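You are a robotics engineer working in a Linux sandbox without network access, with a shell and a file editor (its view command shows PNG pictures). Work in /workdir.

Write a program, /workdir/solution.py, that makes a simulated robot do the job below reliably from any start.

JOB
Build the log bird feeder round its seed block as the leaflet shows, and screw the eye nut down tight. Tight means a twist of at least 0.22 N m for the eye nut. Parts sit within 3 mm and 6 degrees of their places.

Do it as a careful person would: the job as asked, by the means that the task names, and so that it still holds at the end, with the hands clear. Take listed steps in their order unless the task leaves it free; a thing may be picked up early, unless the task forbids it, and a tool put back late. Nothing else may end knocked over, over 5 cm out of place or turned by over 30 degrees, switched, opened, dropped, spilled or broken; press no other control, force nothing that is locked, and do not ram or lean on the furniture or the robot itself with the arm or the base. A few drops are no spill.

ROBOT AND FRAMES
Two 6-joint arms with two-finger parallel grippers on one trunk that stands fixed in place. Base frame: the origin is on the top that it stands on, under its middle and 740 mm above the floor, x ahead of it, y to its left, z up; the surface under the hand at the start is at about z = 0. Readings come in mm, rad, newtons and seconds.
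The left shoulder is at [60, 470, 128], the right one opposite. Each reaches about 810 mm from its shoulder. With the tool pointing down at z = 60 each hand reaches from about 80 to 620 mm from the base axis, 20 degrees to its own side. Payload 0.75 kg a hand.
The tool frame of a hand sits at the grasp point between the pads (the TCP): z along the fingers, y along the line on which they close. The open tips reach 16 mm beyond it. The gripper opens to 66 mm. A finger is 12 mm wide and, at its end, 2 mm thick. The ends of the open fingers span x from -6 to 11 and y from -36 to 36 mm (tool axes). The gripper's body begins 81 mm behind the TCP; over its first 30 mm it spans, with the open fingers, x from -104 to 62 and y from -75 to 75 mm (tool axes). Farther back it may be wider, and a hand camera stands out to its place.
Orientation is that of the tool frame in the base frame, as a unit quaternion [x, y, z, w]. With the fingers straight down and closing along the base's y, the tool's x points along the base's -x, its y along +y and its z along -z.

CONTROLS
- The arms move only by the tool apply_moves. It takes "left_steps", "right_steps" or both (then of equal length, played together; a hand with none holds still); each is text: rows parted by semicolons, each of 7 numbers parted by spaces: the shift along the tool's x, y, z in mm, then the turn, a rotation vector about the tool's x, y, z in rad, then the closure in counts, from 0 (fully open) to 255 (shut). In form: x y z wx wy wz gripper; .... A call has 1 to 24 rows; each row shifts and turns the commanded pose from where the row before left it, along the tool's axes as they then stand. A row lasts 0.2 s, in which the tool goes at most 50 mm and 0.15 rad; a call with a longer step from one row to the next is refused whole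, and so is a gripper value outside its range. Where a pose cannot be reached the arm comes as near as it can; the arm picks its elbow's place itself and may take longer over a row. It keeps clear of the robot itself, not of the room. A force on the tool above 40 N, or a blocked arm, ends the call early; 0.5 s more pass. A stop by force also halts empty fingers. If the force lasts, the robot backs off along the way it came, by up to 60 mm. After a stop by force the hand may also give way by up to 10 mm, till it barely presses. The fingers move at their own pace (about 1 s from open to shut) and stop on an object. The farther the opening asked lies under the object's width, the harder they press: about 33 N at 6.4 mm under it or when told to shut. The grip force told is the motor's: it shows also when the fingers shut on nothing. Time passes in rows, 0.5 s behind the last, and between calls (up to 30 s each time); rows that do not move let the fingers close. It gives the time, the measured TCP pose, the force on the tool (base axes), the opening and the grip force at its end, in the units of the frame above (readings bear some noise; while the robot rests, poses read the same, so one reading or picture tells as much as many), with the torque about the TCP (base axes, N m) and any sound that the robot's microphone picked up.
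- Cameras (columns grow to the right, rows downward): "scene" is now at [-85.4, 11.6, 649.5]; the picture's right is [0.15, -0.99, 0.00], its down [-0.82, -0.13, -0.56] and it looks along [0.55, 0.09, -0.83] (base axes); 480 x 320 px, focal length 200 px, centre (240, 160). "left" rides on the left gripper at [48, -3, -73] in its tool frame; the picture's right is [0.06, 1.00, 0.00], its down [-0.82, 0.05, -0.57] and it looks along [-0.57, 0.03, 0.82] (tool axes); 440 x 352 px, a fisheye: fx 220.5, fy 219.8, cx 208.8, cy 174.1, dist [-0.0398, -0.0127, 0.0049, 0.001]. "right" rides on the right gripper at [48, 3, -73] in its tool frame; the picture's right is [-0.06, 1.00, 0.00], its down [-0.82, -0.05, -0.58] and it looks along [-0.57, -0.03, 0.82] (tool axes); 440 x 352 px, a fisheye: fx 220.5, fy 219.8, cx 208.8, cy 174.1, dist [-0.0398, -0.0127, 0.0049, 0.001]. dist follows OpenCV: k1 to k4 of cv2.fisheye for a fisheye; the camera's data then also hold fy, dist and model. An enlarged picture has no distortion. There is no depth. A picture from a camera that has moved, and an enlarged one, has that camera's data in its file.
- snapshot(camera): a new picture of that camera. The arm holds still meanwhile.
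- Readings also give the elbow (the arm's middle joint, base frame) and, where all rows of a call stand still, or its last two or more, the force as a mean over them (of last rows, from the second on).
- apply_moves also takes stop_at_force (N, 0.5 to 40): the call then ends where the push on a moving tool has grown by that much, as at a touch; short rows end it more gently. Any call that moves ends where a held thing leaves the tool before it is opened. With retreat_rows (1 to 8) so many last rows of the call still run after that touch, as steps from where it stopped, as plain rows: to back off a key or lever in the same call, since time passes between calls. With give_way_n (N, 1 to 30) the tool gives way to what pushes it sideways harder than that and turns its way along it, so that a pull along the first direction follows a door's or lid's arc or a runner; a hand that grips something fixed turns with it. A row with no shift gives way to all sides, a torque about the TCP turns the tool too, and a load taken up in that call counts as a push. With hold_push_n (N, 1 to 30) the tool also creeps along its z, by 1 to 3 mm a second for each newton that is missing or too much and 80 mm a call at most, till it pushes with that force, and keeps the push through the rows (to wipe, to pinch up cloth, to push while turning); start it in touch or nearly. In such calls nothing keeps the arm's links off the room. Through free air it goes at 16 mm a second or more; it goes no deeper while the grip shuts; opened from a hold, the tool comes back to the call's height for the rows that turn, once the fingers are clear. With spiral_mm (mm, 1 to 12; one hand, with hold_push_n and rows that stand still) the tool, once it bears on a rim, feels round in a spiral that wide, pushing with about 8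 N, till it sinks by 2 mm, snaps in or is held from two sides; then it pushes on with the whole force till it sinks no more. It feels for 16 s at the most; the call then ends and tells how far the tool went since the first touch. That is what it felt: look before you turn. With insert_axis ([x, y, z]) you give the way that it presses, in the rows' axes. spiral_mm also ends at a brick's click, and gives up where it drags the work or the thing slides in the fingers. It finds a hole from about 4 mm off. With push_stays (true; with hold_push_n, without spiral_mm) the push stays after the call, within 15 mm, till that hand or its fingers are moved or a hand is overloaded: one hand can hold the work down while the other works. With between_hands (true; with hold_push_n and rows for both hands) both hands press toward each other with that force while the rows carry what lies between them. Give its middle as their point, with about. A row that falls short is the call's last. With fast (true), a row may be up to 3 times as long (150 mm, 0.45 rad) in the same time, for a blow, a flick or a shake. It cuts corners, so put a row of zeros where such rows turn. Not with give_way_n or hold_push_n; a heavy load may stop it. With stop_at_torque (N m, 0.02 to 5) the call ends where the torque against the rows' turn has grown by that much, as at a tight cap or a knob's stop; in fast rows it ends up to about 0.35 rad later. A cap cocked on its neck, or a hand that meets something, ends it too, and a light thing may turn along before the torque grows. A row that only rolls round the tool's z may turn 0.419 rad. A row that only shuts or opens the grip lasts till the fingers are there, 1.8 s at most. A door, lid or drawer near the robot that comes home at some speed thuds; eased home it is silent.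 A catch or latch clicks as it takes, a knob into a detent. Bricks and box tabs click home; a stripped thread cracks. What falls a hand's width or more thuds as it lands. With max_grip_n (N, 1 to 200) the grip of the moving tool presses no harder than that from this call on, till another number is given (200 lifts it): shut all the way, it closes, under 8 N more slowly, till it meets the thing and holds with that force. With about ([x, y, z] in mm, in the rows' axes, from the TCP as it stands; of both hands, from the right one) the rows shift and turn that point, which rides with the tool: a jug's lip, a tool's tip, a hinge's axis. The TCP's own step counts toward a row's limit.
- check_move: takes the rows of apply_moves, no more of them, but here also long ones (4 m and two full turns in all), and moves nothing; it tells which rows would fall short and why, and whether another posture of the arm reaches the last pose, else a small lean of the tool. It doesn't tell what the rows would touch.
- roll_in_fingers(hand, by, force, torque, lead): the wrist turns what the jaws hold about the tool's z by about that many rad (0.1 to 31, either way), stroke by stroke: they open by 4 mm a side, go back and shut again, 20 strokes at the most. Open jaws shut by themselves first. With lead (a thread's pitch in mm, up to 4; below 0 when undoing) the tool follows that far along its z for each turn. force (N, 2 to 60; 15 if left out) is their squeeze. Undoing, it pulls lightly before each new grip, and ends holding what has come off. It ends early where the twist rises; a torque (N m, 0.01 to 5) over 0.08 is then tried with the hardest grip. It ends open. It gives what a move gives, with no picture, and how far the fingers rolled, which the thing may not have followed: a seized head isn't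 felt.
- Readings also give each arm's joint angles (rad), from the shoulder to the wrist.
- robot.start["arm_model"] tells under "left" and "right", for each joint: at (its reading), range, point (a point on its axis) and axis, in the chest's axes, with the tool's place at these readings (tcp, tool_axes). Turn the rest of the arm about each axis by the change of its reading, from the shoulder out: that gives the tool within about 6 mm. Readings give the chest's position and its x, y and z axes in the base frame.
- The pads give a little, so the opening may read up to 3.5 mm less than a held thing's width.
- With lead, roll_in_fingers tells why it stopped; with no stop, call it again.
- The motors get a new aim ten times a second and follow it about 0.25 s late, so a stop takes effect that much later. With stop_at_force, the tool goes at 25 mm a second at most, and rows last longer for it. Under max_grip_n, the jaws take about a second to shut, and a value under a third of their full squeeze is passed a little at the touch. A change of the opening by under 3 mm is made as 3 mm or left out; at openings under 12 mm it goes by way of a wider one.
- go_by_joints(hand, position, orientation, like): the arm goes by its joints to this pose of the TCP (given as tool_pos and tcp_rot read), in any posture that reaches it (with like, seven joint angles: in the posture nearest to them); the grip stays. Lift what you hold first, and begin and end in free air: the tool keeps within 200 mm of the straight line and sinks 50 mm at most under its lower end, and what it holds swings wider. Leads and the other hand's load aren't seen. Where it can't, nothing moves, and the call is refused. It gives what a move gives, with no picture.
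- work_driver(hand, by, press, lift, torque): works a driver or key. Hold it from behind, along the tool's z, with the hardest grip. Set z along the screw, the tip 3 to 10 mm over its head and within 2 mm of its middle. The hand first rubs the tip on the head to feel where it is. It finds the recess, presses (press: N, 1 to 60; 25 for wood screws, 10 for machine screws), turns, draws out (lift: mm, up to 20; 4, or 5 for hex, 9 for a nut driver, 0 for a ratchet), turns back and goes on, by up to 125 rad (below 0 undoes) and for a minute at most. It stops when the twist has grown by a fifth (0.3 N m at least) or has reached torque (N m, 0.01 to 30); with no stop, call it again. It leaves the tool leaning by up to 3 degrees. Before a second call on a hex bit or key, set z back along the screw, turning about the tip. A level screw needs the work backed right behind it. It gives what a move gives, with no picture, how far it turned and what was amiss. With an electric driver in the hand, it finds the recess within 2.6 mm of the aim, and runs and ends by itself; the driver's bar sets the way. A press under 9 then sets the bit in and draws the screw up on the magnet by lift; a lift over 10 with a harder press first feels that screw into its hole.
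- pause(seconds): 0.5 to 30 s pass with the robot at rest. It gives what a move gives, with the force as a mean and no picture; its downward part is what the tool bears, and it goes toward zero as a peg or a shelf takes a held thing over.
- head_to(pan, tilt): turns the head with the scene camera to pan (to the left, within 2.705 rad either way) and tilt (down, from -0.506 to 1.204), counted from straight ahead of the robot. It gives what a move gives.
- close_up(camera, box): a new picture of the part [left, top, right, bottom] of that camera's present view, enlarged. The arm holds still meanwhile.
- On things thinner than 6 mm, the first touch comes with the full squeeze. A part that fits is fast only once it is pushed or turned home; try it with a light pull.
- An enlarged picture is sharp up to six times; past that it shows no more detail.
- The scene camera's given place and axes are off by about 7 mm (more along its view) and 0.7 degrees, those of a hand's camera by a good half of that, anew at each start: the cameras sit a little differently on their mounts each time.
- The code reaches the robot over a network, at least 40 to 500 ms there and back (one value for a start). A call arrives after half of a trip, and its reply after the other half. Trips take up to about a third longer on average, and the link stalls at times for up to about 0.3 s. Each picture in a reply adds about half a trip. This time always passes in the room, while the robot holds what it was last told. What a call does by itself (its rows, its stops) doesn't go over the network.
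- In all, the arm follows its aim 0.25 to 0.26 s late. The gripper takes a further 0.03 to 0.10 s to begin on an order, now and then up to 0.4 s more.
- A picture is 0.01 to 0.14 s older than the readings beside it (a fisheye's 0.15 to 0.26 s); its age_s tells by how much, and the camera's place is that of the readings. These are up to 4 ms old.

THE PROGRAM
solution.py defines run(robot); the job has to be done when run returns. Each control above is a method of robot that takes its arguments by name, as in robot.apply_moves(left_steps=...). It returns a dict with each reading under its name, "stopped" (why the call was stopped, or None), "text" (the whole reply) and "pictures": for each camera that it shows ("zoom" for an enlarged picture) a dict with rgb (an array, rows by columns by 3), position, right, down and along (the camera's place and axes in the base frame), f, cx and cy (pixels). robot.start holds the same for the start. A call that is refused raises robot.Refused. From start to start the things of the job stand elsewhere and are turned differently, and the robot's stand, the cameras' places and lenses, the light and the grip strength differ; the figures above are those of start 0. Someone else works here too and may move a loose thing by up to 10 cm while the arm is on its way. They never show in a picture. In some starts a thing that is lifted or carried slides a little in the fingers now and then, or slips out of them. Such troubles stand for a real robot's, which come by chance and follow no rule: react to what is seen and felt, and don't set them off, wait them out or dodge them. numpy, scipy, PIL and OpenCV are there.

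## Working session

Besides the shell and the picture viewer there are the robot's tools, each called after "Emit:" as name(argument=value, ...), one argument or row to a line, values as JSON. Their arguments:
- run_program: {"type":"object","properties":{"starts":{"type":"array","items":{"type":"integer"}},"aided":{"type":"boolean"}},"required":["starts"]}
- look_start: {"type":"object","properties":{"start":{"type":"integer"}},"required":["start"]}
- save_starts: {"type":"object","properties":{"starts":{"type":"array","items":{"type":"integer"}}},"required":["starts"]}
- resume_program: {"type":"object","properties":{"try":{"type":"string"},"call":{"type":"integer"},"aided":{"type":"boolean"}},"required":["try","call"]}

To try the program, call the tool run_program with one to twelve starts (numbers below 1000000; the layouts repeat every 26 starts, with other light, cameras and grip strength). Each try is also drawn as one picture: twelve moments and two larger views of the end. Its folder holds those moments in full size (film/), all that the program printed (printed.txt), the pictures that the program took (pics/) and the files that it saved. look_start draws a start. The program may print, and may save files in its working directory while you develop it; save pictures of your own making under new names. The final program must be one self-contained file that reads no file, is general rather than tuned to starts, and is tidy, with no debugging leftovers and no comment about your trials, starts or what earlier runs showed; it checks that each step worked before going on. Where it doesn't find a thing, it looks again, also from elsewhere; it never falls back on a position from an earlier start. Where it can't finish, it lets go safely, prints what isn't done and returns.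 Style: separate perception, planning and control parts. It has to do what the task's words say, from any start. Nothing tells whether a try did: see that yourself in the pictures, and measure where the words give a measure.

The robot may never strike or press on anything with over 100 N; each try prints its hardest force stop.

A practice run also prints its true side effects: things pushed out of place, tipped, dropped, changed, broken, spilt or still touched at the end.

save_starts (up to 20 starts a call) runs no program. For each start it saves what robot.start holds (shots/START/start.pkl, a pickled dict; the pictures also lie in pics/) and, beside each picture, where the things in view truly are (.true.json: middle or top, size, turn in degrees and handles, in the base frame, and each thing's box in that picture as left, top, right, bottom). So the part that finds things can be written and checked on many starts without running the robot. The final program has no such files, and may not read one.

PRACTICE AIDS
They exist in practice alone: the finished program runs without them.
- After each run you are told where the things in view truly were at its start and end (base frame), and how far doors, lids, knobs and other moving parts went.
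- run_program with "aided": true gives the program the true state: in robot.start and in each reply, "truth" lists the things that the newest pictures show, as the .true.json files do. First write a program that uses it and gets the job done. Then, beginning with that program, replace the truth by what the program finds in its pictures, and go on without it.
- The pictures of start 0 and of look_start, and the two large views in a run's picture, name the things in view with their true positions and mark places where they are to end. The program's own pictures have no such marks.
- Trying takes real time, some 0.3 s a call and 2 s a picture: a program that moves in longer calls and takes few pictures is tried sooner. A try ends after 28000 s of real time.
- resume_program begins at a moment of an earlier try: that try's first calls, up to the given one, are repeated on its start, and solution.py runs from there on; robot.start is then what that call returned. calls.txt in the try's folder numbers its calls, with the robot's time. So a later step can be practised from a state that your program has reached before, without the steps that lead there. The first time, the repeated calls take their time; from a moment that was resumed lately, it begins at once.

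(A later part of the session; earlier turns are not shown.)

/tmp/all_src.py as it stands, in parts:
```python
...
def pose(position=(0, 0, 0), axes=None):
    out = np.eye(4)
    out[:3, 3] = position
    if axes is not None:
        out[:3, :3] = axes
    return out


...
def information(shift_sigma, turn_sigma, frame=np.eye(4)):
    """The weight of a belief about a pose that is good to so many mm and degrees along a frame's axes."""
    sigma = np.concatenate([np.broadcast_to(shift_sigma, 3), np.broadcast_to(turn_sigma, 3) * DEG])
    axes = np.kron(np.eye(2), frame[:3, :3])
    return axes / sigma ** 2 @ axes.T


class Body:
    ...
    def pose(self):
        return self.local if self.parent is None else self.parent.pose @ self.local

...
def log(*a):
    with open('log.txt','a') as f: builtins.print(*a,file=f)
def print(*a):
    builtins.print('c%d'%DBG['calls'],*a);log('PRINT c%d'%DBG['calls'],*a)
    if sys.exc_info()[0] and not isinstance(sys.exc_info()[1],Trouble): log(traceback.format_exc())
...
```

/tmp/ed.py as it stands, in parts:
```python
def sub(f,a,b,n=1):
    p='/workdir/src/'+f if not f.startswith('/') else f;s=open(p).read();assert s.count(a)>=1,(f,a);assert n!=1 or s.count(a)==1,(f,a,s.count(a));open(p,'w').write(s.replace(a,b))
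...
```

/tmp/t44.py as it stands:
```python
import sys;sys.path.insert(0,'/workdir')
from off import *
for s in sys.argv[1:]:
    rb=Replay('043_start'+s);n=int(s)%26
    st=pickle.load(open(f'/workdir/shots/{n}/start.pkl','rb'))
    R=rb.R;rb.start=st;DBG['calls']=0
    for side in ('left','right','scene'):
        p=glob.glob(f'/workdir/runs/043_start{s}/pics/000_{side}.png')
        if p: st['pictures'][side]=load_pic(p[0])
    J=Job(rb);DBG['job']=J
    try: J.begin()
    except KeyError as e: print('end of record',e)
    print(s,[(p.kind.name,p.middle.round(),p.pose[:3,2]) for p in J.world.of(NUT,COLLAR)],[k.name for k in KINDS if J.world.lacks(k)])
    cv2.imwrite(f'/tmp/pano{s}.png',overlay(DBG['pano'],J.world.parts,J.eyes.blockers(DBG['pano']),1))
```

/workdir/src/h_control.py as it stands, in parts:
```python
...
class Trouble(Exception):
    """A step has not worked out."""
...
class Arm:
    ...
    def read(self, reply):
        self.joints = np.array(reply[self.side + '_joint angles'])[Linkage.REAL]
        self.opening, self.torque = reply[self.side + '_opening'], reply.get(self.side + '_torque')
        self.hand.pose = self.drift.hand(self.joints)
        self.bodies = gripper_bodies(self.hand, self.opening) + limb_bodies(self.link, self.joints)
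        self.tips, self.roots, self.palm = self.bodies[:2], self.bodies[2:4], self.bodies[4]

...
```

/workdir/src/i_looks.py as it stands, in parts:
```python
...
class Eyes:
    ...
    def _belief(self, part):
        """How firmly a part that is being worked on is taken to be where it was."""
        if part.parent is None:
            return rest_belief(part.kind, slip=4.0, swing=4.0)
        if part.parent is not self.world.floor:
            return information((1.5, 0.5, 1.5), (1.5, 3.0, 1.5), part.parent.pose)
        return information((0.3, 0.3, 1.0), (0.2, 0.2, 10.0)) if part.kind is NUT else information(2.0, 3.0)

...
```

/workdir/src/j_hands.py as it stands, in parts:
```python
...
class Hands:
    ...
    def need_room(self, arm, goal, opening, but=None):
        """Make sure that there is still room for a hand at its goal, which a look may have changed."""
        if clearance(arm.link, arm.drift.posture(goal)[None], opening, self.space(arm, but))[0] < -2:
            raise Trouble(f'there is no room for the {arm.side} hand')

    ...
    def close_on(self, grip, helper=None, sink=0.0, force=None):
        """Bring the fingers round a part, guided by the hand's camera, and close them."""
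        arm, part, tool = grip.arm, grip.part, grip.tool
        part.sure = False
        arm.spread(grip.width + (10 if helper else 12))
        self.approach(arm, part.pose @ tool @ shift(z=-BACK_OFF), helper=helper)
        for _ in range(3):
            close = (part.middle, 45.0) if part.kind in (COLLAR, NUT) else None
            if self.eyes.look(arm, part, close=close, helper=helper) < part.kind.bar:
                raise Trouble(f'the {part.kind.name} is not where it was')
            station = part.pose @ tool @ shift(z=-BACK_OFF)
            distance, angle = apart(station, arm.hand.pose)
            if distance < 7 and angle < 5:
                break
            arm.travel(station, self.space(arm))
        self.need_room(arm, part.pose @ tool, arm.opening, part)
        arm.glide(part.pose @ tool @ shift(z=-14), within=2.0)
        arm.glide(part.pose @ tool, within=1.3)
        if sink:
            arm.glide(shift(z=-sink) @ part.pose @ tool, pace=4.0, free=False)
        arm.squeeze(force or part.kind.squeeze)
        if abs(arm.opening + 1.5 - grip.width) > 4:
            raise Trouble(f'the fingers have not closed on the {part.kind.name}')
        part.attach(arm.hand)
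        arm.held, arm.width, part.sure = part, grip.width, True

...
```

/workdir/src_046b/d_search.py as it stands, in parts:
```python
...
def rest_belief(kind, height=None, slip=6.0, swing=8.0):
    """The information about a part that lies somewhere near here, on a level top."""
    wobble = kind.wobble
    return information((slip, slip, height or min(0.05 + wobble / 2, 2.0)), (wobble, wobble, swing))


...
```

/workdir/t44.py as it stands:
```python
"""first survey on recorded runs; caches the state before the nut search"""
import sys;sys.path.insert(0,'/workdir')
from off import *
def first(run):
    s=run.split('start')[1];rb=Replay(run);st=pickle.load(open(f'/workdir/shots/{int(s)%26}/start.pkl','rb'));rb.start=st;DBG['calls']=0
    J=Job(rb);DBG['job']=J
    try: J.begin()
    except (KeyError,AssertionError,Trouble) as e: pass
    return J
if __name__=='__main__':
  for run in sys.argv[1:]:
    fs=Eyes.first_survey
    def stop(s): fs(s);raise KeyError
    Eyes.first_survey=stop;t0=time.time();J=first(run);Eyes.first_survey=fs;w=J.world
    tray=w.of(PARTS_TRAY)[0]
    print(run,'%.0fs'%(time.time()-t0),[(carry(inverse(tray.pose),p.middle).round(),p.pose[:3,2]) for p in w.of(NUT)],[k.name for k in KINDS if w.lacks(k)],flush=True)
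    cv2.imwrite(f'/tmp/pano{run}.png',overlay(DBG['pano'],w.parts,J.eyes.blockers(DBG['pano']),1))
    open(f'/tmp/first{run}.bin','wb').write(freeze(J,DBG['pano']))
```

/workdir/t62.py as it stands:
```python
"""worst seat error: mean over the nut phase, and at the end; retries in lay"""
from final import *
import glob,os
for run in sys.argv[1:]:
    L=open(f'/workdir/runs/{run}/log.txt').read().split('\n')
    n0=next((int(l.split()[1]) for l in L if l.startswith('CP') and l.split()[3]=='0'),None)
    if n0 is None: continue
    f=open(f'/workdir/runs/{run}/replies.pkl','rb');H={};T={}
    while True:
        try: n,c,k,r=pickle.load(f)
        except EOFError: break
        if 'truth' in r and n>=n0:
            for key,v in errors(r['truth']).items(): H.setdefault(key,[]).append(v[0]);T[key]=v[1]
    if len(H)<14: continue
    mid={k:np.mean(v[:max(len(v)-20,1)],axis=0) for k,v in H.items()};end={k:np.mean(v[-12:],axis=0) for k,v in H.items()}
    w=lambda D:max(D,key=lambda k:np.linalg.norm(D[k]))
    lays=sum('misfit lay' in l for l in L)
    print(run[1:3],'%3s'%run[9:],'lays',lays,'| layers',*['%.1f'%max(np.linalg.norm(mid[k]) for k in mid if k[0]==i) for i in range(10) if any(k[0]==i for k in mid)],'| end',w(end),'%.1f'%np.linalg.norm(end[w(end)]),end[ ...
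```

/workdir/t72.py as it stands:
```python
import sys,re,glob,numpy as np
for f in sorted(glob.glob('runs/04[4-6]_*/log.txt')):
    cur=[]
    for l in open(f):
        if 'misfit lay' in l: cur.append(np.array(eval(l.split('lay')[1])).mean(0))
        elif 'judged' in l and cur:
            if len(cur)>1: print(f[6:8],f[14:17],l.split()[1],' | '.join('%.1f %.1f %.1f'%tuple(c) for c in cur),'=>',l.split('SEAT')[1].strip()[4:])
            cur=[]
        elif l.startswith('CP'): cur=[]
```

```bash
cd /workdir && grep -n "def rest_belief" -A12 src/*.py | cut -d- -f3- ; grep -n "wobble" src/*.py | cut -c1-150; grep -h "take eye nut" -A6 runs/04[4-6]*/log.txt | grep -E "take|tgt" | grep -v held | sed -E 's/.*(take eye nut) cost [0-9.]+ [a-z]+ (\[[^]]*\]).*/\1 \2/; s/.*tgt (\[[^]]*\]).*(tilt [0-9]+\/[0-9]+|T none).*/   \1 \2/' | tr -s ' ' | awk '/^take/{printf "\n%s",$0;next}{printf " |%s",$0}' | cut -c14-230
```

```text
src/d_search.py:26:def rest_belief(kind, height=None, slip=6.0, swing=8.0):
    """The information about a part that lies somewhere near here, on a level top."""
    wobble = kind.wobble
    return information((slip, slip, height or min(0.05 + wobble / 2, 2.0)), (wobble, wobble, swing))


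def levelling(kind, poses):
    """The rotation vector that takes a part in a pose (or in each of several) to the nearest of its ways to lie."""
    ups = kind.lyings[np.argmax(poses[..., 2, :3] @ kind.lyings[:, 2, :3].T, axis=-1), 2, :3]
    return np.cross(np.einsum('...ij,...j->...i', poses[..., :3, :3], ups), Z)


def levelled(kind, where):
src/b_tkinds.py:24:    count: how many there are; rests: the ways it can lie, and wobble: by how many degrees they
src/b_tkinds.py:32:    def __init__(self, name, shape, count=1, rests=(), wobble=0.05, alike=(np.eye(4),), seated=None,
src/b_tkinds.py:34:        self.name, self.shape, self.count, self.wobble, self.squeeze = name, shape, count, wobble, squeeze
src/d_search.py:28:    wobble = kind.wobble
src/d_search.py:29:    return information((slip, slip, height or min(0.05 + wobble / 2, 2.0)), (wobble, wobble, swing))

[ 586.5 346.3 22.4 -108.6 -3. -104.1] | [-0.3 0.1 0.4 -1.9 0.8 0.8] tilt 104/104 | [ 1.4 0.6 -2.9 0.4 -0.4 0.7] tilt 82/81
[560.6 437.3 22.1 50.8 0.9 101. ] | [-0.2 -0.7 0.4 1.8 -0.4 0.1] T none
[ 416.7 -171. 31.6 179.3 5.1 -114.4] | [ 0.6 -0.2 -0. 0.8 0.3 0. ] T none
[589.2 384.2 23.5 5.8 -0.8 101.2] | [ 0.1 0.5 -0.6 0.8 1.9 0. ] T none
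[569.2 427.4 11.7 91.2 0.4 0.2] | [ 0.6 1. -0.4 -0.7 -0.1 -0. ] tilt 1/0
[ 582.1 396.8 22.9 -137.6 -0.3 -101.1] | [-0.4 -0.3 0.8 0.1 -0. -0.3] T none
[ 576.9 296. 24.7 -117.7 -12.5 -122.3] | [-0.3 -0.6 1.1 -0. -0.1 -0. ] T none | [ 0. -1. 0. 0.4 0.7 1.1] T none | [-0.1 -0. 0.4 0.1 -0.3 0.1] T none
[582.7 383.9 11.3 88.5 0.3 -0. ] | [ 0.1 0.3 0.7 -0.3 -0.1 0.3] tilt 1/0
[ 607.3 396.6 22.7 -137.2 1.1 -101.1] | [ 0.5 -0.2 0.7 0.5 0.3 -0.4] T none
[ 604.4 400.4 20.4 -137.5 6. -99.7] | [-0.7 -0.6 1.3 0.1 2.3 1.3] T none
[ 594.7 390.8 23.8 -116.8 -7.8 -104.4] | [ 0.9 -0.3 -0.7 0.9 -0.1 -0.5] T none | [-0.4 -0.3 -0.4 -0.2 0.6 -0.2] T none | [ 0. -0. -0.2 0. 0.2 -0. ] T none
[ 606.1 323.9 22.3 -116.7 -0.8 -101.1] | [-0.2 -0.7 0.2 0.5 -0.2 -0.2] T none | [ 0.2 0.6 -1.4 0.3 -1.7 -0.3] T none | [ 0.7 -0.4 0. 0. -0.3 -0.2] T none
[ 369.4 -475. 1.5 97.6 -0.1 0.1] | [ 0.6 1.1 -0.8 -0.5 -0.3 0.1] T none
[ 540.2 412.2 22.2 -127.3 -4.8 101.4] | [-0.8 -0.3 0.8 1.1 -0.9 0.5] T none
[569.6 465. 21. -56.6 -1.6 98.8] | [-0.4 0.3 1.4 1.7 -1.6 0.7] tilt 101/101
[603.8 346.9 11.4 90. 0.1 0.2] | [ -0.1 -4.5 0. -19.5 -0.2 -0.1] tilt 20/0 | [ 0.1 -2.7 2.4 -14.5 -0.6 -3.5] T none
[603.3 347.1 12. 89.9 0.2 -0.1] | [ 0.5 -2.3 -0.5 -9.5 -0.1 0.1] tilt 10/0 | [-0. 2.2 0.3 8.1 -0.1 -0. ] tilt 2/0 | [ 0.1 -4.5 -0.2 -17.6 -0. -0.2] tilt 19/0
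[603.7 346.9 11.9 -90. -0.8 0.2] | [ 0.1 0.1 0.2 -0.3 -0. -0.2] tilt 1/0 | [ -0.1 -3.7 -0.5 -16.8 0.1 -0.1] tilt 18/0 | [ 0.1 4.6 1.2 15.7 0.3 -0.3] T none
[536. 456. 21.9 49.2 -0.8 100.8] | [ 0.1 -1. 1.3 -0.7 1.3 0.2] tilt 101/101 | [-0.6 -0.4 0.5 1.2 1.8 1.2] tilt 29/28 | [ 0.2 0. 0. 0.1 -0.1 0.4] tilt 29/28
[551.9 357.2 21.6 -13.3 -1.1 100.7] | [-0.7 -0.6 1.3 0.4 0.2 0.3] T none | [ 0.1 0.1 -0.2 -0.2 0.1 -0. ] T none
[ 522. 426.9 21.9 53.8 -0.4 -101.3] | [-0.8 -0.3 1.2 0.6 -1.3 0.5] tilt 102/101
[593. 456.2 14.4 121.6 0.7 -90.1] | [-0.1 -0.2 0.6 0.4 0.1 -0.6] T none
[603.6 386.6 11.2 -90.6 -0.1 -0.2] | [ 0. 0.2 1.1 -1.1 -0.4 0.1] T none
[ 605.9 345.6 23.4 103.7 0.2 -101.6] | [-0.6 -1.1 -0.1 0.2 -0.4 -0.4] T none | [ 0.3 0.1 -0.1 -0.1 -0.3 -0.2] T none
```

```bash
cd /workdir && cat > /tmp/e2.py <<'EOF'
exec(open('/tmp/ed.py').read())
sub('j_hands.py',"""        self.need_room(arm, part.pose @ tool, arm.opening, part)
""","")
sub('j_hands.py',"""                raise Trouble(f'the {part.kind.name} is not where it was')
""","""                raise Trouble(f'the {part.kind.name} is not where it was')
            self.need_room(arm, part.pose @ tool, arm.opening, part)
""")
sub('d_search.py',"""def rest_belief(kind, height=None, slip=6.0, swing=8.0):
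    \"\"\"The information about a part that lies somewhere near here, on a level top.\"\"\"
    wobble = kind.wobble
    return information((slip, slip, height or min(0.05 + wobble / 2, 2.0)), (wobble, wobble, swing))
""","""def rest_belief(kind, height=None, slip=6.0, swing=8.0, tilt=np.inf):
    \"\"\"The information about a part that lies somewhere near here, on a level top.\"\"\"
    tilt = min(kind.wobble, tilt)
    return information((slip, slip, height or min(0.05 + kind.wobble / 2, 2.0)), (tilt, tilt, swing))
""")
sub('i_looks.py',"return rest_belief(part.kind, slip=4.0, swing=4.0)","return rest_belief(part.kind, slip=4.0, swing=4.0, tilt=3.0 if part.pose[2, 2] > 0.98 else 6.0)")
EOF
python3 /tmp/e2.py; cat t71.py; awk '/^CP 3[3-9][0-9]/{p=1} /^CP 4[0-9][0-9]/{p=0} p' runs/046_start125/log.txt | cut -c1-230 | head -30
```

```text
"""replay one look, draw: t71.py RUN N [PLAY]"""
from off import *
import off
run=sys.argv[1];ims=[]
if len(sys.argv)>3: off.PLAY=float(sys.argv[3])
for n in map(int,sys.argv[2].split(',')):
    J,(arm,target,k)=replay(run,'look_%03d'%n)
    try: J.eyes.look(arm,target,**k)
    except Trouble as e: print(e)
    ims.append(cv2.imread('L%03d_0.jpg'%n))
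    print([(t['name'][-5:],t['centre'],t['yaw'],t.get('tilt')) for t in DBG['truth'] if t['name'] in('feeder floor','notched log','gable','seed block')],P6(J.world.floor.pose))
grid(ims,2,'/tmp/m.png')
CP 335 stage 8 try 1 t 536 real 749
take log cost 2.3 right [ 603.5 -187.5   26.2   89.7    0.1   -1.2] [ 603.2 -218.1   33.9   90.4  -31.9  178.6] w 22.0
  L60 c340 r share 0.78/2086 0.95/447 hand [ 0.2  0.8  0.4 -0.1  0.   0.1] tgt [ 0.1 -0.3 -0.1  0.1  0.7  0.1] fl [-0.  0. -0.] Terr [-1.  -1.8 -0.8] yaw -0 tilt 0/0  slide 0.00
  L61 c342 r share 0.78/2383 0.97/437 hand [ 0.1 -0.1 -0.3  0.   0.  -0.1] tgt [-0.1  0.1  0.  -0.   0.8  0. ] fl [-0.  0.  0.] Terr [-1.1 -1.8 -0.8] yaw -0 tilt 0/0  slide 0.00
  grip right 20.8 18.3
  L62 c350 r share 0.73/2719 0.80/594 hand [-0.5 -0.6  0.1 -0.  -0.   0. ] held [ 0.2  1.  -0.6  0.   0.8 -0.1] fl [-0.4 -0.6  0.1] Terr [-0.9 -0.5 -0.6] yaw -0 tilt 1/0  BEST [ 0. -0.  0.  0.  0.  0.] 0.79 slide 0.03
  L63 c352 r share 0.71/2553 0.79/594 hand [ 0.1  0.9  1.   0.1 -0.1 -0. ] held [ 0.1  0.  -0.1 -0.1  0.  -0. ] fl [-0.7 -0.5  0.2] Terr [ 0.7  0.3 -0.2] yaw -0 tilt 1/1  BEST [-0.  0. -0.  0. -0. -0.] 0.79 slide 0.00
    misfit align [[1.1, 0.5, 8.7], [1.1, 0.1, 9.0]]
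    misfit lay [[-0.7, -0.3, 0.1], [-0.7, 0.1, 0.7]]
  L64 c358 r share 0.73/2887 0.86/433 hand [ 0.1 -0.8 -0.1 -0.   0.1 -0.1] tgt [-0.4 -1.2  0.7  0.4  0.2 -0.1] fl [ 0.5  0.9 -0.1] Terr [-0.3 -0.   0.7] yaw -1 tilt 0/0  BEST [-0.  0.  0.  0. -0. -0.] 0.86 slide 0.03
    judged log True 0.86 0.83 [-0.9 -2.   0.7  0.5  0.3 -0. ] SEAT Terr [0.6 2.  0. ] yaw -1 tilt 0/0
CP 358 stage 7 try 1 t 584 real 813
PRINT c358 Trouble: no hand can take the log
CP 358 stage 7 try 2 t 584 real 814
survey c 362
rack[515,-264,0,0,0,0] | loor[448,12,0,2,0,0] | flet[306,-40,0,3,0,0] | able[471,158,26,0,0,0] | able[471,202,26,0,0,0] | roof[470,366,84,-167,0,0] | tray[516,288,0,0,0,0] | log?[604,-340,26,90,0,-2] | llar?[622,289,11,75,0,0] |  
check log
  L65 c371 r share 0.78/2973 0.81/435 hand [-0.8  0.1  1.3  0.1 -0.   0.1] tgt [-1.7 -1.9 -0.1  0.1 -0.  -0. ] fl [-0.9 -0.2 -0.1] Terr [-0.3  0.4 -0. ] yaw -1 tilt 0/0  BEST [ 0. -0.  0.  0.  0. -0.] 0.80 slide 0.00
    judged log True 0.80 0.69 [-0.9 -1.6 -0.   0.  -0.   0. ] SEAT Terr [0.6 2.  0. ] yaw -1 tilt 0/0
check log
  L66 c375 l share 0.64/3410 0.60/452 hand [-0.6 -0.3 -0.6  0.2 -0.3 -0.1] tgt [ 0.1  0.  -0.5 -1.3  0.2  0.1] fl [ 0.3  0.3 -0.2] Terr [ 0.1  0.7 -0.5] yaw -1 tilt 179/180  BEST [-0.  0. -0. -0. -0.  0.] 0.60 slide 0.00
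    judged log True 0.60 0.26 [-0.3 -0.3 -0.5 -1.2  0.3  0.3] SEAT Terr [0.4 1.  0. ] yaw -1 tilt 180/180
explore log [ 603.6 -340.1   26.1] right [ 603.4 -362.8   86.2 -100.    14.3  178.8]
  L67 c380 r share 0.75/4600 0.88/678 hand [ 0.  -0.1 -0.2  0.   0.1 -0. ] tgt [ 0.9  0.1  0.5 -0.2  0.3  0.6] fl [ 0.3 -0.7  0.1] Terr [-2.  -0.7  0.1] yaw 0 tilt 1/0  slide 0.00 BEST [-0.1 -0.   0.2  0.   0.3  0.1] 0.87
  -> [(array([ 604.6, -339.9,   26.6,   90.6,   -0.1,   -1.2]), np.True_), (array([ 582.2, -337.9,   29. ,  -89. ,    0.2,   60.5]), np.True_)]
make room log
PRINT c380 Trouble: no hand can take the log
CP 380 stage 7 try 3 t 628 real 856
survey c 381
rack[515,-264,0,0,0,0] | loor[448,12,0,2,0,0] | flet[306,-40,0,3,0,0] | able[471,158,26,0,0,0] | able[471,202,26,0,0,0] | roof[470,366,84,-167,0,0] | tray[516,288,0,0,0,0] | log?[605,-340,27,91,0,-1] | llar?[622,289,11,75,0,0] |  
```

```bash
cd /workdir && cat mockall.sh; timeout 570 bash mockall.sh 2>&1 | cut -c1-170
```

```text
export OMP_NUM_THREADS=1 OPENBLAS_NUM_THREADS=1; cd /workdir
(timeout 570 python3 mock.py $(seq 0 2 25) > /tmp/mA.txt 2>&1 & timeout 570 python3 mock.py $(seq 1 2 25) > /tmp/mB.txt 2>&1; wait); cat /tmp/mA.txt /tmp/mB.txt | sort -n
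0 Hlog*2 Hgab OK | cpu 29
1 Hlog Heye OK | cpu 27
2 Hlog*2 Heye OK | cpu 28
3 Hlog*2 OK | cpu 30
4 Hlog*2 OK | cpu 27
5 Hlog*2 Hgab OK | cpu 30
6 Hlog*2 OK | cpu 27
7 Hroo OK | cpu 26
8 Hlog*3 Heye OK | cpu 33
9 Hroo Heye OK | cpu 28
10 Hlog*2 OK | cpu 29
11 Hlog*3 OK | cpu 31
12 Hlog OK | cpu 26
13 Hlog*2 OK | cpu 26
14 Hlog*2 OK | cpu 27
15 Hroo Heye OK | cpu 25
16 Hlog*2 OK | cpu 31
17 Hlog*2 OK | cpu 30
18 Hlog*2 OK | cpu 25
19 Hroo OK | cpu 25
20 Hlog OK | cpu 25
21 Hlog*2 Hgab OK | cpu 30
22 Hlog*2 OK | cpu 27
23 Hlog*3 OK | cpu 29
24 Hlog*2 Heye OK | cpu 29
25 Hlog*2 OK | cpu 28
```

```bash
cd /workdir && cat build.py && QUIET=1 timeout 300 python3 t44.py 045_start123 2>&1 | tail -3 | cut -c1-200; rm -rf src_047; cp -r src src_047; python3 build.py exp/dbg.py; ls runs | tail -3
```

```text
"""build.py [test files | checkpoint.bin]: concatenate src (and test files that override run) into solution.py"""
import glob,sys,base64
src=''.join(open(f).read() for f in sorted(glob.glob('/workdir/src/*.py')))
for f in sys.argv[1:]: src+='\n\n'+(open(f).read() if f.endswith('.py') else 'CHECKPOINT=%r\n'%base64.b64encode(open(f,'rb').read()))
open('/workdir/solution.py','w').write(src.rstrip()+'\n')
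compile(src,'solution.py','exec')
045_start123 20s [(array([ 64., 104.,  21.]), array([-0.9, -0.2, -0.3]))] []
046_start143
046_start149
046_start150
```

Emit:
run_program(
  starts=[157,158,161,163,164,167,173,179],
  aided=true,
)

```text
start 157: the program ran to its end; ended at 2244 s after 1132 calls; force stops 0; side effects: none; picture: runs/047_start157/film.png
truly, at the start (base frame, mm): feeder floor middle [447.0, 13.0, 103.0], turned 99.0 degrees; notched log middle [598.0, -336.0, 26.0], turned 90.0 degrees; notched log middle [598.0, -184.0, 26.0], turned 90.0 degrees; notched log middle [554.0, -336.0, 26.0], turned 90.0 degrees; notched log middle [554.0, -184.0, 26.0], turned 90.0 degrees; notched log middle [510.0, -336.0, 26.0], turned 90.0 degrees; notched log middle [510.0, -184.0, 26.0], turned 90.0 degrees; notched log middle [466.0, -336.0, 26.0], turned 90.0 degrees; notched log middle [466.0, -184.0, 26.0], turned 90.0 degrees; notched log middle [422.0, -336.0, 26.0], turned 90.0 degrees; notched log middle [422.0, -184.0, 26.0], turned 90.0 degrees; seed block middle [591.0, 172.0, 49.0], turned 91.0 degrees; gable middle [458.0, 150.0, 46.0], turned -179.0 degrees; gable middle [458.0, 194.0, 46.0], turned -179.0 degrees; feeder roof middle [455.0, 366.0, 47.0], turned -176.0 degrees; copper collar middle [590.0, 262.0, 16.0], turned 91.0 degrees
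truly, at the end (base frame, mm): feeder floor middle [399.0, 17.0, 103.0], turned 82.0 degrees; notched log middle [443.0, 11.0, 83.0], turned 82.0 degrees; notched log middle [405.0, 62.0, 98.0], turned -8.0 degrees; notched log middle [392.0, -28.0, 67.0], turned 172.0 degrees; notched log middle [392.0, -27.0, 99.0], turned -9.0 degrees; notched log middle [444.0, 11.0, 51.0], turned 83.0 degrees; notched log middle [354.0, 24.0, 82.0], turned 82.0 degrees; notched log middle [393.0, -28.0, 35.0], turned 172.0 degrees; notched log middle [405.0, 62.0, 66.0], turned -8.0 degrees; notched log middle [405.0, 62.0, 35.0], turned 172.0 degrees; notched log middle [354.0, 23.0, 51.0], turned 82.0 degrees; seed block middle [398.0, 17.0, 53.0], turned 110.0 degrees; gable middle [354.0, 24.0, 134.0], turned 81.0 degrees; feeder roof middle [398.0, 17.0, 151.0], turned -99.0 degrees; copper collar middle [398.0, 17.0, 192.0], turned 19.0 degrees; eye nut middle [399.0, 17.0, 218.0], turned -43.0 degrees
c1132 The feeder is built and the eye nut is tight.
c1132 t 2244 real 4169

start 158: the program ran to its end; ended at 2205 s after 1238 calls; force stops 0; side effects: none; picture: runs/047_start158/film.png
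truly, at the start (base frame, mm): feeder floor middle [447.0, 12.0, 103.0], turned 88.0 degrees; notched log middle [598.0, -336.0, 26.0], turned 90.0 degrees; notched log middle [598.0, -184.0, 26.0], turned 90.0 degrees; notched log middle [554.0, -336.0, 26.0], turned 90.0 degrees; notched log middle [554.0, -184.0, 26.0], turned 90.0 degrees; notched log middle [510.0, -336.0, 26.0], turned 90.0 degrees; notched log middle [510.0, -184.0, 26.0], turned 90.0 degrees; notched log middle [466.0, -336.0, 26.0], turned 90.0 degrees; notched log middle [466.0, -184.0, 26.0], turned 90.0 degrees; notched log middle [422.0, -336.0, 26.0], turned 90.0 degrees; notched log middle [422.0, -184.0, 26.0], turned 90.0 degrees; seed block middle [700.0, 167.0, 26.0], turned -83.0 degrees; gable middle [458.0, 149.0, 46.0], turned 177.0 degrees; gable middle [461.0, 193.0, 46.0], turned 177.0 degrees; feeder roof middle [412.0, 348.0, 47.0], turned 87.0 degrees; eye nut middle [617.0, 376.0, 18.0], turned -25.0 degrees
truly, at the end (base frame, mm): feeder floor middle [415.0, 15.0, 103.0], turned 74.0 degrees; notched log middle [459.0, 3.0, 51.0], turned 74.0 degrees; notched log middle [458.0, 3.0, 83.0], turned 73.0 degrees; notched log middle [428.0, 60.0, 98.0], turned 163.0 degrees; notched log middle [372.0, 28.0, 51.0], turned 74.0 degrees; notched log middle [401.0, -26.0, 99.0], turned -17.0 degrees; notched log middle [427.0, 59.0, 35.0], turned 164.0 degrees; notched log middle [372.0, 29.0, 83.0], turned -107.0 degrees; notched log middle [403.0, -28.0, 35.0], turned -15.0 degrees; notched log middle [428.0, 59.0, 67.0], turned -16.0 degrees; notched log middle [403.0, -27.0, 67.0], turned -16.0 degrees; seed block middle [414.0, 16.0, 53.0], turned 48.0 degrees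; gable middle [372.0, 31.0, 134.0], turned 72.0 degrees; feeder roof middle [416.0, 17.0, 151.0], turned 72.0 degrees; copper collar middle [413.0, 15.0, 192.0], turned 178.0 degrees; eye nut middle [415.0, 16.0, 219.0], turned -73.0 degrees
c312 Trouble: a part has slipped from the right hand
c1238 The feeder is built and the eye nut is tight.
c1238 t 2205 real 4041

start 161: the program ran to its end; ended at 2531 s after 1178 calls; force stops 0; side effects: none; picture: runs/047_start161/film.png
truly, at the start (base frame, mm): feeder floor middle [421.0, 46.0, 103.0], turned -89.0 degrees; notched log middle [548.0, -286.0, 26.0], turned 90.0 degrees; notched log middle [548.0, -134.0, 26.0], turned 90.0 degrees; notched log middle [504.0, -286.0, 26.0], turned 90.0 degrees; notched log middle [504.0, -134.0, 26.0], turned 90.0 degrees; notched log middle [460.0, -286.0, 26.0], turned 90.0 degrees; notched log middle [460.0, -134.0, 26.0], turned 90.0 degrees; notched log middle [416.0, -286.0, 26.0], turned 90.0 degrees; notched log middle [416.0, -134.0, 26.0], turned 90.0 degrees; notched log middle [372.0, -286.0, 26.0], turned 90.0 degrees; notched log middle [372.0, -134.0, 26.0], turned 90.0 degrees; seed block middle [539.0, 124.0, 27.0], turned -5.0 degrees; gable middle [578.0, 305.0, 25.0], turned 5.0 degrees; gable middle [415.0, 254.0, 46.0], turned -180.0 degrees; feeder roof middle [393.0, 433.0, 46.0], turned 126.0 degrees; eye nut middle [566.0, 407.0, 18.0], turned 155.0 degrees
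truly, at the end (base frame, mm): feeder floor middle [377.0, 66.0, 103.0], turned -102.0 degrees; notched log middle [368.0, 22.0, 67.0], turned -12.0 degrees; notched log middle [367.0, 22.0, 99.0], turned -12.0 degrees; notched log middle [387.0, 109.0, 98.0], turned 168.0 degrees; notched log middle [333.0, 75.0, 83.0], turned 77.0 degrees; notched log middle [421.0, 56.0, 82.0], turned 77.0 degrees; notched log middle [332.0, 75.0, 51.0], turned 78.0 degrees; notched log middle [386.0, 110.0, 66.0], turned 168.0 degrees; notched log middle [386.0, 110.0, 35.0], turned -12.0 degrees; notched log middle [421.0, 57.0, 51.0], turned 78.0 degrees; notched log middle [367.0, 22.0, 35.0], turned 168.0 degrees; seed block middle [378.0, 67.0, 53.0], turned -166.0 degrees; gable middle [333.0, 76.0, 134.0], turned -103.0 degrees; feeder roof middle [377.0, 66.0, 151.0], turned 77.0 degrees; copper collar middle [376.0, 67.0, 192.0], turned 17.0 degrees; eye nut middle [377.0, 66.0, 219.0], turned 68.0 degrees
c536 Trouble: no hand can take the eye nut
c1178 The feeder is built and the eye nut is tight.
c1178 t 2531 real 4845

start 163: the program ran to its end; ended at 2247 s after 1246 calls; force stops 1, the hardest at 40 N; side effects: none; picture: runs/047_start163/film.png
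truly, at the start (base frame, mm): feeder floor middle [423.0, -44.0, 103.0], turned 90.0 degrees; notched log middle [548.0, -386.0, 26.0], turned 90.0 degrees; notched log middle [548.0, -234.0, 26.0], turned 90.0 degrees; notched log middle [504.0, -386.0, 26.0], turned 90.0 degrees; notched log middle [504.0, -234.0, 26.0], turned 90.0 degrees; notched log middle [460.0, -386.0, 26.0], turned 90.0 degrees; notched log middle [460.0, -234.0, 26.0], turned 90.0 degrees; notched log middle [416.0, -386.0, 26.0], turned 90.0 degrees; notched log middle [416.0, -234.0, 26.0], turned 90.0 degrees; notched log middle [372.0, -386.0, 26.0], turned 90.0 degrees; notched log middle [309.0, -335.0, 11.0], turned -102.0 degrees; seed block middle [622.0, 42.0, 26.0], turned -141.0 degrees; gable middle [415.0, 110.0, 46.0], turned -180.0 degrees; gable middle [415.0, 154.0, 46.0], turned -180.0 degrees; feeder roof middle [404.0, 347.0, 45.0], turned -112.0 degrees; copper collar middle [441.0, 198.0, 16.0], turned 8.0 degrees
truly, at the end (base frame, mm): feeder floor middle [403.0, -49.0, 103.0], turned 72.0 degrees; notched log middle [389.0, -91.0, 35.0], turned -18.0 degrees; notched log middle [360.0, -35.0, 83.0], turned 72.0 degrees; notched log middle [389.0, -91.0, 99.0], turned -18.0 degrees; notched log middle [446.0, -63.0, 82.0], turned 72.0 degrees; notched log middle [446.0, -63.0, 51.0], turned 72.0 degrees; notched log middle [360.0, -35.0, 51.0], turned 72.0 degrees; notched log middle [389.0, -91.0, 67.0], turned -18.0 degrees; notched log middle [417.0, -6.0, 35.0], turned 162.0 degrees; notched log middle [416.0, -6.0, 67.0], turned 162.0 degrees; notched log middle [416.0, -6.0, 98.0], turned 162.0 degrees; seed block middle [403.0, -47.0, 53.0],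 turned 106.0 degrees; gable middle [360.0, -35.0, 134.0], turned 72.0 degrees; feeder roof middle [402.0, -48.0, 151.0], turned -108.0 degrees; copper collar middle [402.0, -48.0, 192.0], turned 66.0 degrees; eye nut middle [403.0, -49.0, 219.0], turned 8.0 degrees
c128 Trouble: the log has shifted in the fingers
c141 Trouble: there is no room for the right hand
c160 Trouble: the right arm has fallen short
c188 Trouble: a part has slipped from the right hand
c736 Trouble: the left arm was stopped: stopped in row 6 (left hand): the force on the tool passed its limit at 40 N (the readings are from after the stop); the commanded pose is now the measured one
c1246 The feeder is built and the eye nut is tight.
c1246 t 2247 real 4141

start 164: the program ran to its end; ended at 2128 s after 1179 calls; force stops 0; side effects: none; picture: runs/047_start164/film.png
truly, at the start (base frame, mm): feeder floor middle [490.0, 38.0, 103.0], turned 90.0 degrees; notched log middle [598.0, -336.0, 26.0], turned 90.0 degrees; notched log middle [598.0, -184.0, 26.0], turned 90.0 degrees; notched log middle [554.0, -336.0, 26.0], turned 90.0 degrees; notched log middle [554.0, -184.0, 26.0], turned 90.0 degrees; notched log middle [510.0, -336.0, 26.0], turned 90.0 degrees; notched log middle [510.0, -184.0, 26.0], turned 90.0 degrees; notched log middle [466.0, -336.0, 26.0], turned 90.0 degrees; notched log middle [466.0, -184.0, 26.0], turned 90.0 degrees; notched log middle [422.0, -336.0, 26.0], turned 90.0 degrees; notched log middle [422.0, -184.0, 26.0], turned 90.0 degrees; seed block middle [599.0, 189.0, 49.0], turned 88.0 degrees; gable middle [466.0, 173.0, 46.0], turned 178.0 degrees; gable middle [467.0, 217.0, 46.0], turned 178.0 degrees; feeder roof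 middle [475.0, 355.0, 48.0], turned 88.0 degrees; copper collar middle [591.0, 301.0, 16.0], turned 118.0 degrees
truly, at the end (base frame, mm): feeder floor middle [440.0, 49.0, 103.0], turned 73.0 degrees; notched log middle [482.0, 35.0, 83.0], turned 73.0 degrees; notched log middle [425.0, 5.0, 99.0], turned -17.0 degrees; notched log middle [426.0, 6.0, 67.0], turned 164.0 degrees; notched log middle [452.0, 91.0, 98.0], turned 163.0 degrees; notched log middle [396.0, 62.0, 51.0], turned 73.0 degrees; notched log middle [396.0, 61.0, 82.0], turned 73.0 degrees; notched log middle [482.0, 36.0, 51.0], turned 73.0 degrees; notched log middle [452.0, 92.0, 66.0], turned -17.0 degrees; notched log middle [427.0, 6.0, 35.0], turned 163.0 degrees; notched log middle [453.0, 92.0, 35.0], turned 163.0 degrees; seed block middle [439.0, 50.0, 53.0], turned 14.0 degrees; gable middle [396.0, 61.0, 134.0], turned 73.0 degrees; feeder roof middle [439.0, 48.0, 151.0], turned 73.0 degrees; copper collar middle [438.0, 49.0, 192.0], turned 167.0 degrees; eye nut middle [440.0, 49.0, 219.0], turned 168.0 degrees
c631 Trouble: the left arm has fallen short
c1179 The feeder is built and the eye nut is tight.
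c1179 t 2128 real 4009

start 167: the program ran to its end; ended at 2234 s after 1260 calls; force stops 0; side effects: none; picture: runs/047_start167/film.png
truly, at the start (base frame, mm): feeder floor middle [465.0, 16.0, 103.0], turned 87.0 degrees; notched log middle [598.0, -336.0, 26.0], turned 90.0 degrees; notched log middle [598.0, -184.0, 26.0], turned 90.0 degrees; notched log middle [554.0, -336.0, 26.0], turned 90.0 degrees; notched log middle [554.0, -184.0, 26.0], turned 90.0 degrees; notched log middle [510.0, -336.0, 26.0], turned 90.0 degrees; notched log middle [510.0, -184.0, 26.0], turned 90.0 degrees; notched log middle [466.0, -336.0, 26.0], turned 90.0 degrees; notched log middle [466.0, -184.0, 26.0], turned 90.0 degrees; notched log middle [422.0, -336.0, 26.0], turned 90.0 degrees; notched log middle [342.0, -158.0, 11.0], turned -85.0 degrees; seed block middle [631.0, 205.0, 49.0], turned 67.0 degrees; gable middle [465.0, 160.0, 46.0], turned -180.0 degrees; gable middle [500.0, 229.0, 42.0], turned 178.0 degrees; feeder roof middle [404.0, 392.0, 42.0], turned 25.0 degrees; copper collar middle [598.0, 270.0, 16.0], turned 90.0 degrees
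truly, at the end (base frame, mm): feeder floor middle [438.0, 3.0, 103.0], turned 67.0 degrees; notched log middle [479.0, -16.0, 83.0], turned 66.0 degrees; notched log middle [420.0, -39.0, 99.0], turned -25.0 degrees; notched log middle [420.0, -38.0, 67.0], turned 155.0 degrees; notched log middle [398.0, 21.0, 82.0], turned 66.0 degrees; notched log middle [397.0, 21.0, 51.0], turned 66.0 degrees; notched log middle [457.0, 44.0, 66.0], turned -24.0 degrees; notched log middle [479.0, -15.0, 51.0], turned 66.0 degrees; notched log middle [456.0, 45.0, 35.0], turned -24.0 degrees; notched log middle [420.0, -38.0, 35.0], turned 157.0 degrees; notched log middle [456.0, 43.0, 98.0], turned 156.0 degrees; seed block middle [437.0, 2.0, 53.0], turned 101.0 degrees; gable middle [397.0, 21.0, 134.0], turned 66.0 degrees; feeder roof middle [438.0, 3.0, 151.0], turned 66.0 degrees; copper collar middle [437.0, 3.0, 192.0], turned 157.0 degrees; eye nut middle [438.0, 3.0, 218.0], turned -129.0 degrees
c1260 The feeder is built and the eye nut is tight.
c1260 t 2234 real 4333

start 173: the program ran to its end; ended at 2172 s after 1211 calls; force stops 0; side effects: none; picture: runs/047_start173/film.png
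truly, at the start (base frame, mm): feeder floor middle [429.0, 61.0, 103.0], turned 92.0 degrees; notched log middle [548.0, -286.0, 26.0], turned 90.0 degrees; notched log middle [548.0, -134.0, 26.0], turned 90.0 degrees; notched log middle [504.0, -286.0, 26.0], turned 90.0 degrees; notched log middle [504.0, -134.0, 26.0], turned 90.0 degrees; notched log middle [460.0, -286.0, 26.0], turned 90.0 degrees; notched log middle [460.0, -134.0, 26.0], turned 90.0 degrees; notched log middle [416.0, -286.0, 26.0], turned 90.0 degrees; notched log middle [416.0, -134.0, 26.0], turned 90.0 degrees; notched log middle [372.0, -286.0, 26.0], turned 90.0 degrees; notched log middle [372.0, -134.0, 26.0], turned 90.0 degrees; seed block middle [524.0, 563.0, 27.0], turned -173.0 degrees; gable middle [400.0, 214.0, 46.0], turned 178.0 degrees; gable middle [401.0, 257.0, 46.0], turned 178.0 degrees; feeder roof middle [350.0, 385.0, 48.0], turned -93.0 degrees; copper collar middle [555.0, 319.0, 16.0], turned -24.0 degrees
truly, at the end (base frame, mm): feeder floor middle [388.0, 76.0, 103.0], turned 66.0 degrees; notched log middle [408.0, 118.0, 98.0], turned -25.0 degrees; notched log middle [370.0, 36.0, 35.0], turned -24.0 degrees; notched log middle [370.0, 36.0, 98.0], turned -25.0 degrees; notched log middle [370.0, 37.0, 67.0], turned -25.0 degrees; notched log middle [348.0, 97.0, 83.0], turned -115.0 degrees; notched log middle [407.0, 119.0, 67.0], turned -25.0 degrees; notched log middle [429.0, 59.0, 82.0], turned 66.0 degrees; notched log middle [348.0, 96.0, 51.0], turned 66.0 degrees; notched log middle [429.0, 60.0, 51.0], turned 66.0 degrees; notched log middle [407.0, 118.0, 35.0], turned 156.0 degrees; seed block middle [389.0, 78.0, 53.0], turned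 121.0 degrees; feeder roof middle [387.0, 79.0, 151.0], turned -116.0 degrees; copper collar middle [388.0, 78.0, 192.0], turned -132.0 degrees; eye nut middle [388.0, 76.0, 219.0], turned -111.0 degrees; lamp battery middle [220.0, -670.0, 141.0], turned 94.0 degrees
c514 Trouble: a part has slipped from the left hand
c609 Trouble: a part has slipped from the left hand
c1211 The feeder is built and the eye nut is tight.
c1211 t 2172 real 3983

start 179: the program ran to its end; ended at 2297 s after 1196 calls; force stops 0; side effects: none; picture: runs/047_start179/film.png
truly, at the start (base frame, mm): feeder floor middle [478.0, 61.0, 103.0], turned 90.0 degrees; notched log middle [598.0, -286.0, 26.0], turned 90.0 degrees; notched log middle [598.0, -134.0, 26.0], turned 90.0 degrees; notched log middle [554.0, -286.0, 26.0], turned 90.0 degrees; notched log middle [554.0, -134.0, 26.0], turned 90.0 degrees; notched log middle [510.0, -286.0, 26.0], turned 90.0 degrees; notched log middle [510.0, -134.0, 26.0], turned 90.0 degrees; notched log middle [466.0, -286.0, 26.0], turned 90.0 degrees; notched log middle [466.0, -134.0, 26.0], turned 90.0 degrees; notched log middle [422.0, -286.0, 26.0], turned 90.0 degrees; notched log middle [324.0, -221.0, 11.0], turned -125.0 degrees; seed block middle [692.0, 205.0, 26.0], turned -87.0 degrees; gable middle [455.0, 210.0, 46.0], turned 179.0 degrees; gable middle [456.0, 254.0, 46.0], turned 179.0 degrees; feeder roof middle [412.0, 442.0, 43.0], turned -105.0 degrees; copper collar middle [618.0, 339.0, 16.0], turned 121.0 degrees
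truly, at the end (base frame, mm): feeder floor middle [438.0, 60.0, 103.0], turned 74.0 degrees; notched log middle [426.0, 17.0, 67.0], turned -16.0 degrees; notched log middle [426.0, 17.0, 99.0], turned -16.0 degrees; notched log middle [482.0, 48.0, 51.0], turned 74.0 degrees; notched log middle [395.0, 72.0, 83.0], turned 74.0 degrees; notched log middle [395.0, 72.0, 51.0], turned 74.0 degrees; notched log middle [482.0, 48.0, 83.0], turned 74.0 degrees; notched log middle [426.0, 17.0, 35.0], turned 164.0 degrees; notched log middle [451.0, 104.0, 67.0], turned 164.0 degrees; notched log middle [450.0, 103.0, 35.0], turned -16.0 degrees; notched log middle [451.0, 103.0, 98.0], turned 164.0 degrees; seed block middle [438.0, 60.0, 53.0], turned 9.0 degrees; gable middle [395.0, 73.0, 134.0], turned 74.0 degrees; feeder roof middle [439.0, 61.0, 151.0], turned -106.0 degrees; copper collar middle [438.0, 62.0, 192.0], turned 150.0 degrees; eye nut middle [438.0, 60.0, 219.0], turned -11.0 degrees
c1167 Trouble: there is no room for the left hand
c1196 The feeder is built and the eye nut is tight.
c1196 t 2297 real 4149
```

```bash
cd /workdir; python3 t62.py $(ls runs | grep -E '^047_'); sed -i 's/04\[4-6\]/04[7-9]/; s/misfit lay/misfit sink/; s/split(.lay.)/split("sink")/' t72.py; for r in 157 158 163 173; do echo $r; grep '^stroke' runs/047_start$r/log.txt | sed -E 's/.*floor (\[[^]]*\]).*/\1/' | tr -d '\n' | tr -s ' ' | cut -c1-700; echo; done
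```

```text
47 157 lays 0 | layers 0.7 0.8 0.9 0.5 1.1 0.6 0.7 1.1 0.5 | end (4, 1) 1.7 [ 1.6  0.4 -0.5] tilt 0
47 158 lays 0 | layers 1.1 0.7 0.9 0.7 1.6 1.9 2.7 2.2 0.4 | end (6, 1) 2.8 [ 2.8 -0.  -0.5] tilt 0
47 161 lays 0 | layers 1.2 0.7 0.3 0.6 0.4 1.8 1.6 1.4 1.0 | end (8, 0) 1.4 [ 0.9  1.1 -0.2] tilt 0
47 163 lays 0 | layers 1.7 0.9 0.4 0.4 1.1 1.2 1.7 1.4 0.5 | end (6, 1) 1.6 [-0.7 -1.3 -0.5] tilt 0
47 164 lays 0 | layers 1.9 0.7 1.0 0.6 0.8 0.7 0.8 1.1 1.0 | end (7, 0) 1.8 [ 0.4  1.4 -1. ] tilt 0
47 167 lays 0 | layers 1.5 0.3 0.5 1.1 1.3 1.5 1.8 1.4 0.9 | end (5, 0) 1.9 [-1.5  0.9 -0.7] tilt 0
47 173 lays 0 | layers 2.0 0.7 1.2 0.7 1.7 2.2 2.3 1.1 0.4 | end (6, 1) 2.4 [ 2.3 -0.4 -0.5] tilt 0
47 179 lays 0 | layers 0.6 0.4 0.4 0.8 0.5 1.0 0.8 1.4 0.6 | end (8, 0) 1.1 [ 1.   0.2 -0.5] tilt 0
157
[438.8 15.7 99.5][439.3 19.3 99.3][436.9 15.1 98.7][436.8 19.7 97.3][433.3 16.4 96.6][434.4 20.8 95.7][430.4 16.6 95.1][432.1 21.4 95.1][428.2 16.7 94.6][428.6 21.8 93.6][423.2 18.1 93.8][422.4 22.9 92.4][418.5 19.8 91.5][419. 23.8 91.4][414.5 18.8 90.3][416.1 22.5 90.4][411.5 18.7 90. ][411.9 21.9 89.8][407.5 15.7 89.3][407.9 19.6 89.2][403.4 13.6 88.6][404.2 17.7 88.7][399.2 12.4 88.5][399.7 16.7 88.9][394.2 11.4 88.3][395.6 15.2 87.3][391.4 9.2 85.9]

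158
[423.4 4.4 86.5][421.9 4.5 86.6][423.3 4.9 87.1][421.7 3.2 86. ][421.5 4.2 85.9][419.3 3.5 85.2][419.4 5.7 84.9][414.9 3.6 84.3][413.7 6. 84.5][411.1 3.7 83.1][413.1 4.4 83.2][411.2 3.2 82.3][412.4 5.3 82.5][410.3 3.3 81.6][411. 5.2 81.9][408.1 2.2 81.1][408.8 3.3 81.3][406.5 -0.9 80.4][405.6 1.7 80.4][402.9 -1.4 79.7][402.5 0.5 80.1][399.7 -3.7 79.1][398.7 -0.8 79.3][396.6 -2. 78.3][395.6 1.2 79. ][394.2 -3.1 77.1]

163
[421.3 -38.4 -90.1][419.4 -40.1 -89.9][419.2 -37.1 -90.4][416.3 -39.9 -91.8][416. -36.8 -92.9][413.8 -39.6 -94.1][417.3 -35.5 -93.4][414.2 -41. -94.2][415.3 -37.2 -94.5][413.7 -42.9 -95.2][416. -39.7 -96.1][412.5 -44.9 -96.9][415.5 -41.8 -97.8][412.1 -47.5 -98.9][413.5 -44.2 -99.2][409.6 -49.5 -98.8][ 412.8 -45.8 -100. ][ 410.7 -51.5 -100.6][ 411.7 -47.9 -101.2][ 407.6 -53.6 -102.5][ 411.5 -52.3 -103.6][ 407.5 -58.3 -103.6][ 409.2 -55.1 -104.4][ 405.4 -57.5 -104.9][ 408.2 -54.2 -106.7]

173
[433.7 77.6 91.7][433. 77.4 91.2][431.6 79.6 90.8][429.1 78.5 89.9][429.4 80.4 89.7][426.7 78.7 89. ][425.5 81.6 88.7][422.4 80.7 88.3][422.3 82.6 88.2][420.2 82.3 87.3][421. 83.6 87.4][418.9 83.1 86. ][419. 85.3 85.9][416.4 83.6 84.7][417.3 88.1 84.8][413.5 89.2 83.4][413.4 91.1 83.2][409.8 90.4 82.7][409.2 92.7 82.3][406.1 91.9 81.4][405.2 94.9 80.6][401.6 95. 80. ][402. 98.4 79.5][399.3 97.5 78.7][398.3 99.9 78.5][395.4 99.1 75.8][394.1 103.1 72.8]
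```

```bash
cd /workdir && cat > t72.py <<'EOF'
import sys,re,glob,numpy as np
A=[];n=0
for f in sorted(glob.glob(f'runs/{sys.argv[1]}_*/log.txt')):
    cur=[]
    for l in open(f):
        if 'misfit sink' in l: cur.append(np.array(eval(l.split('sink')[1])).mean(0))
        elif 'judged' in l and cur:
            if l.split()[1] in('log','gable'):
                n+=1;A.append(cur[-1])
                if len(cur)>4: print(f[6:8],f[14:17],l.split()[1],' | '.join('%.1f %.1f %.1f'%tuple(c) for c in cur[1::2]),'=>',l.split('SEAT')[1].strip()[4:])
            cur=[]
        elif l.startswith('CP'): cur=[]
print(n,np.mean(A,0).round(2),np.std(A,0).round(2))
EOF
python3 t72.py 047 | cut -c1-200
```

```text
47 167 gable -0.2 -0.2 1.9 | 0.3 -1.3 1.9 | 2.0 1.5 1.0 | 2.8 1.1 0.7 =>  [ 0.9  0.6 -0.5] yaw -1 tilt 0/0
47 173 gable -0.2 -0.7 2.1 | 0.8 -1.7 1.6 | 0.5 -0.5 2.7 | 1.3 -1.5 1.9 | 0.1 -3.5 1.1 | 2.5 -3.8 1.4 =>  [-3.   3.6 -0.5] yaw 1 tilt 0/0
96 [0.35 0.16 0.01] [0.77 0.87 0.57]
```

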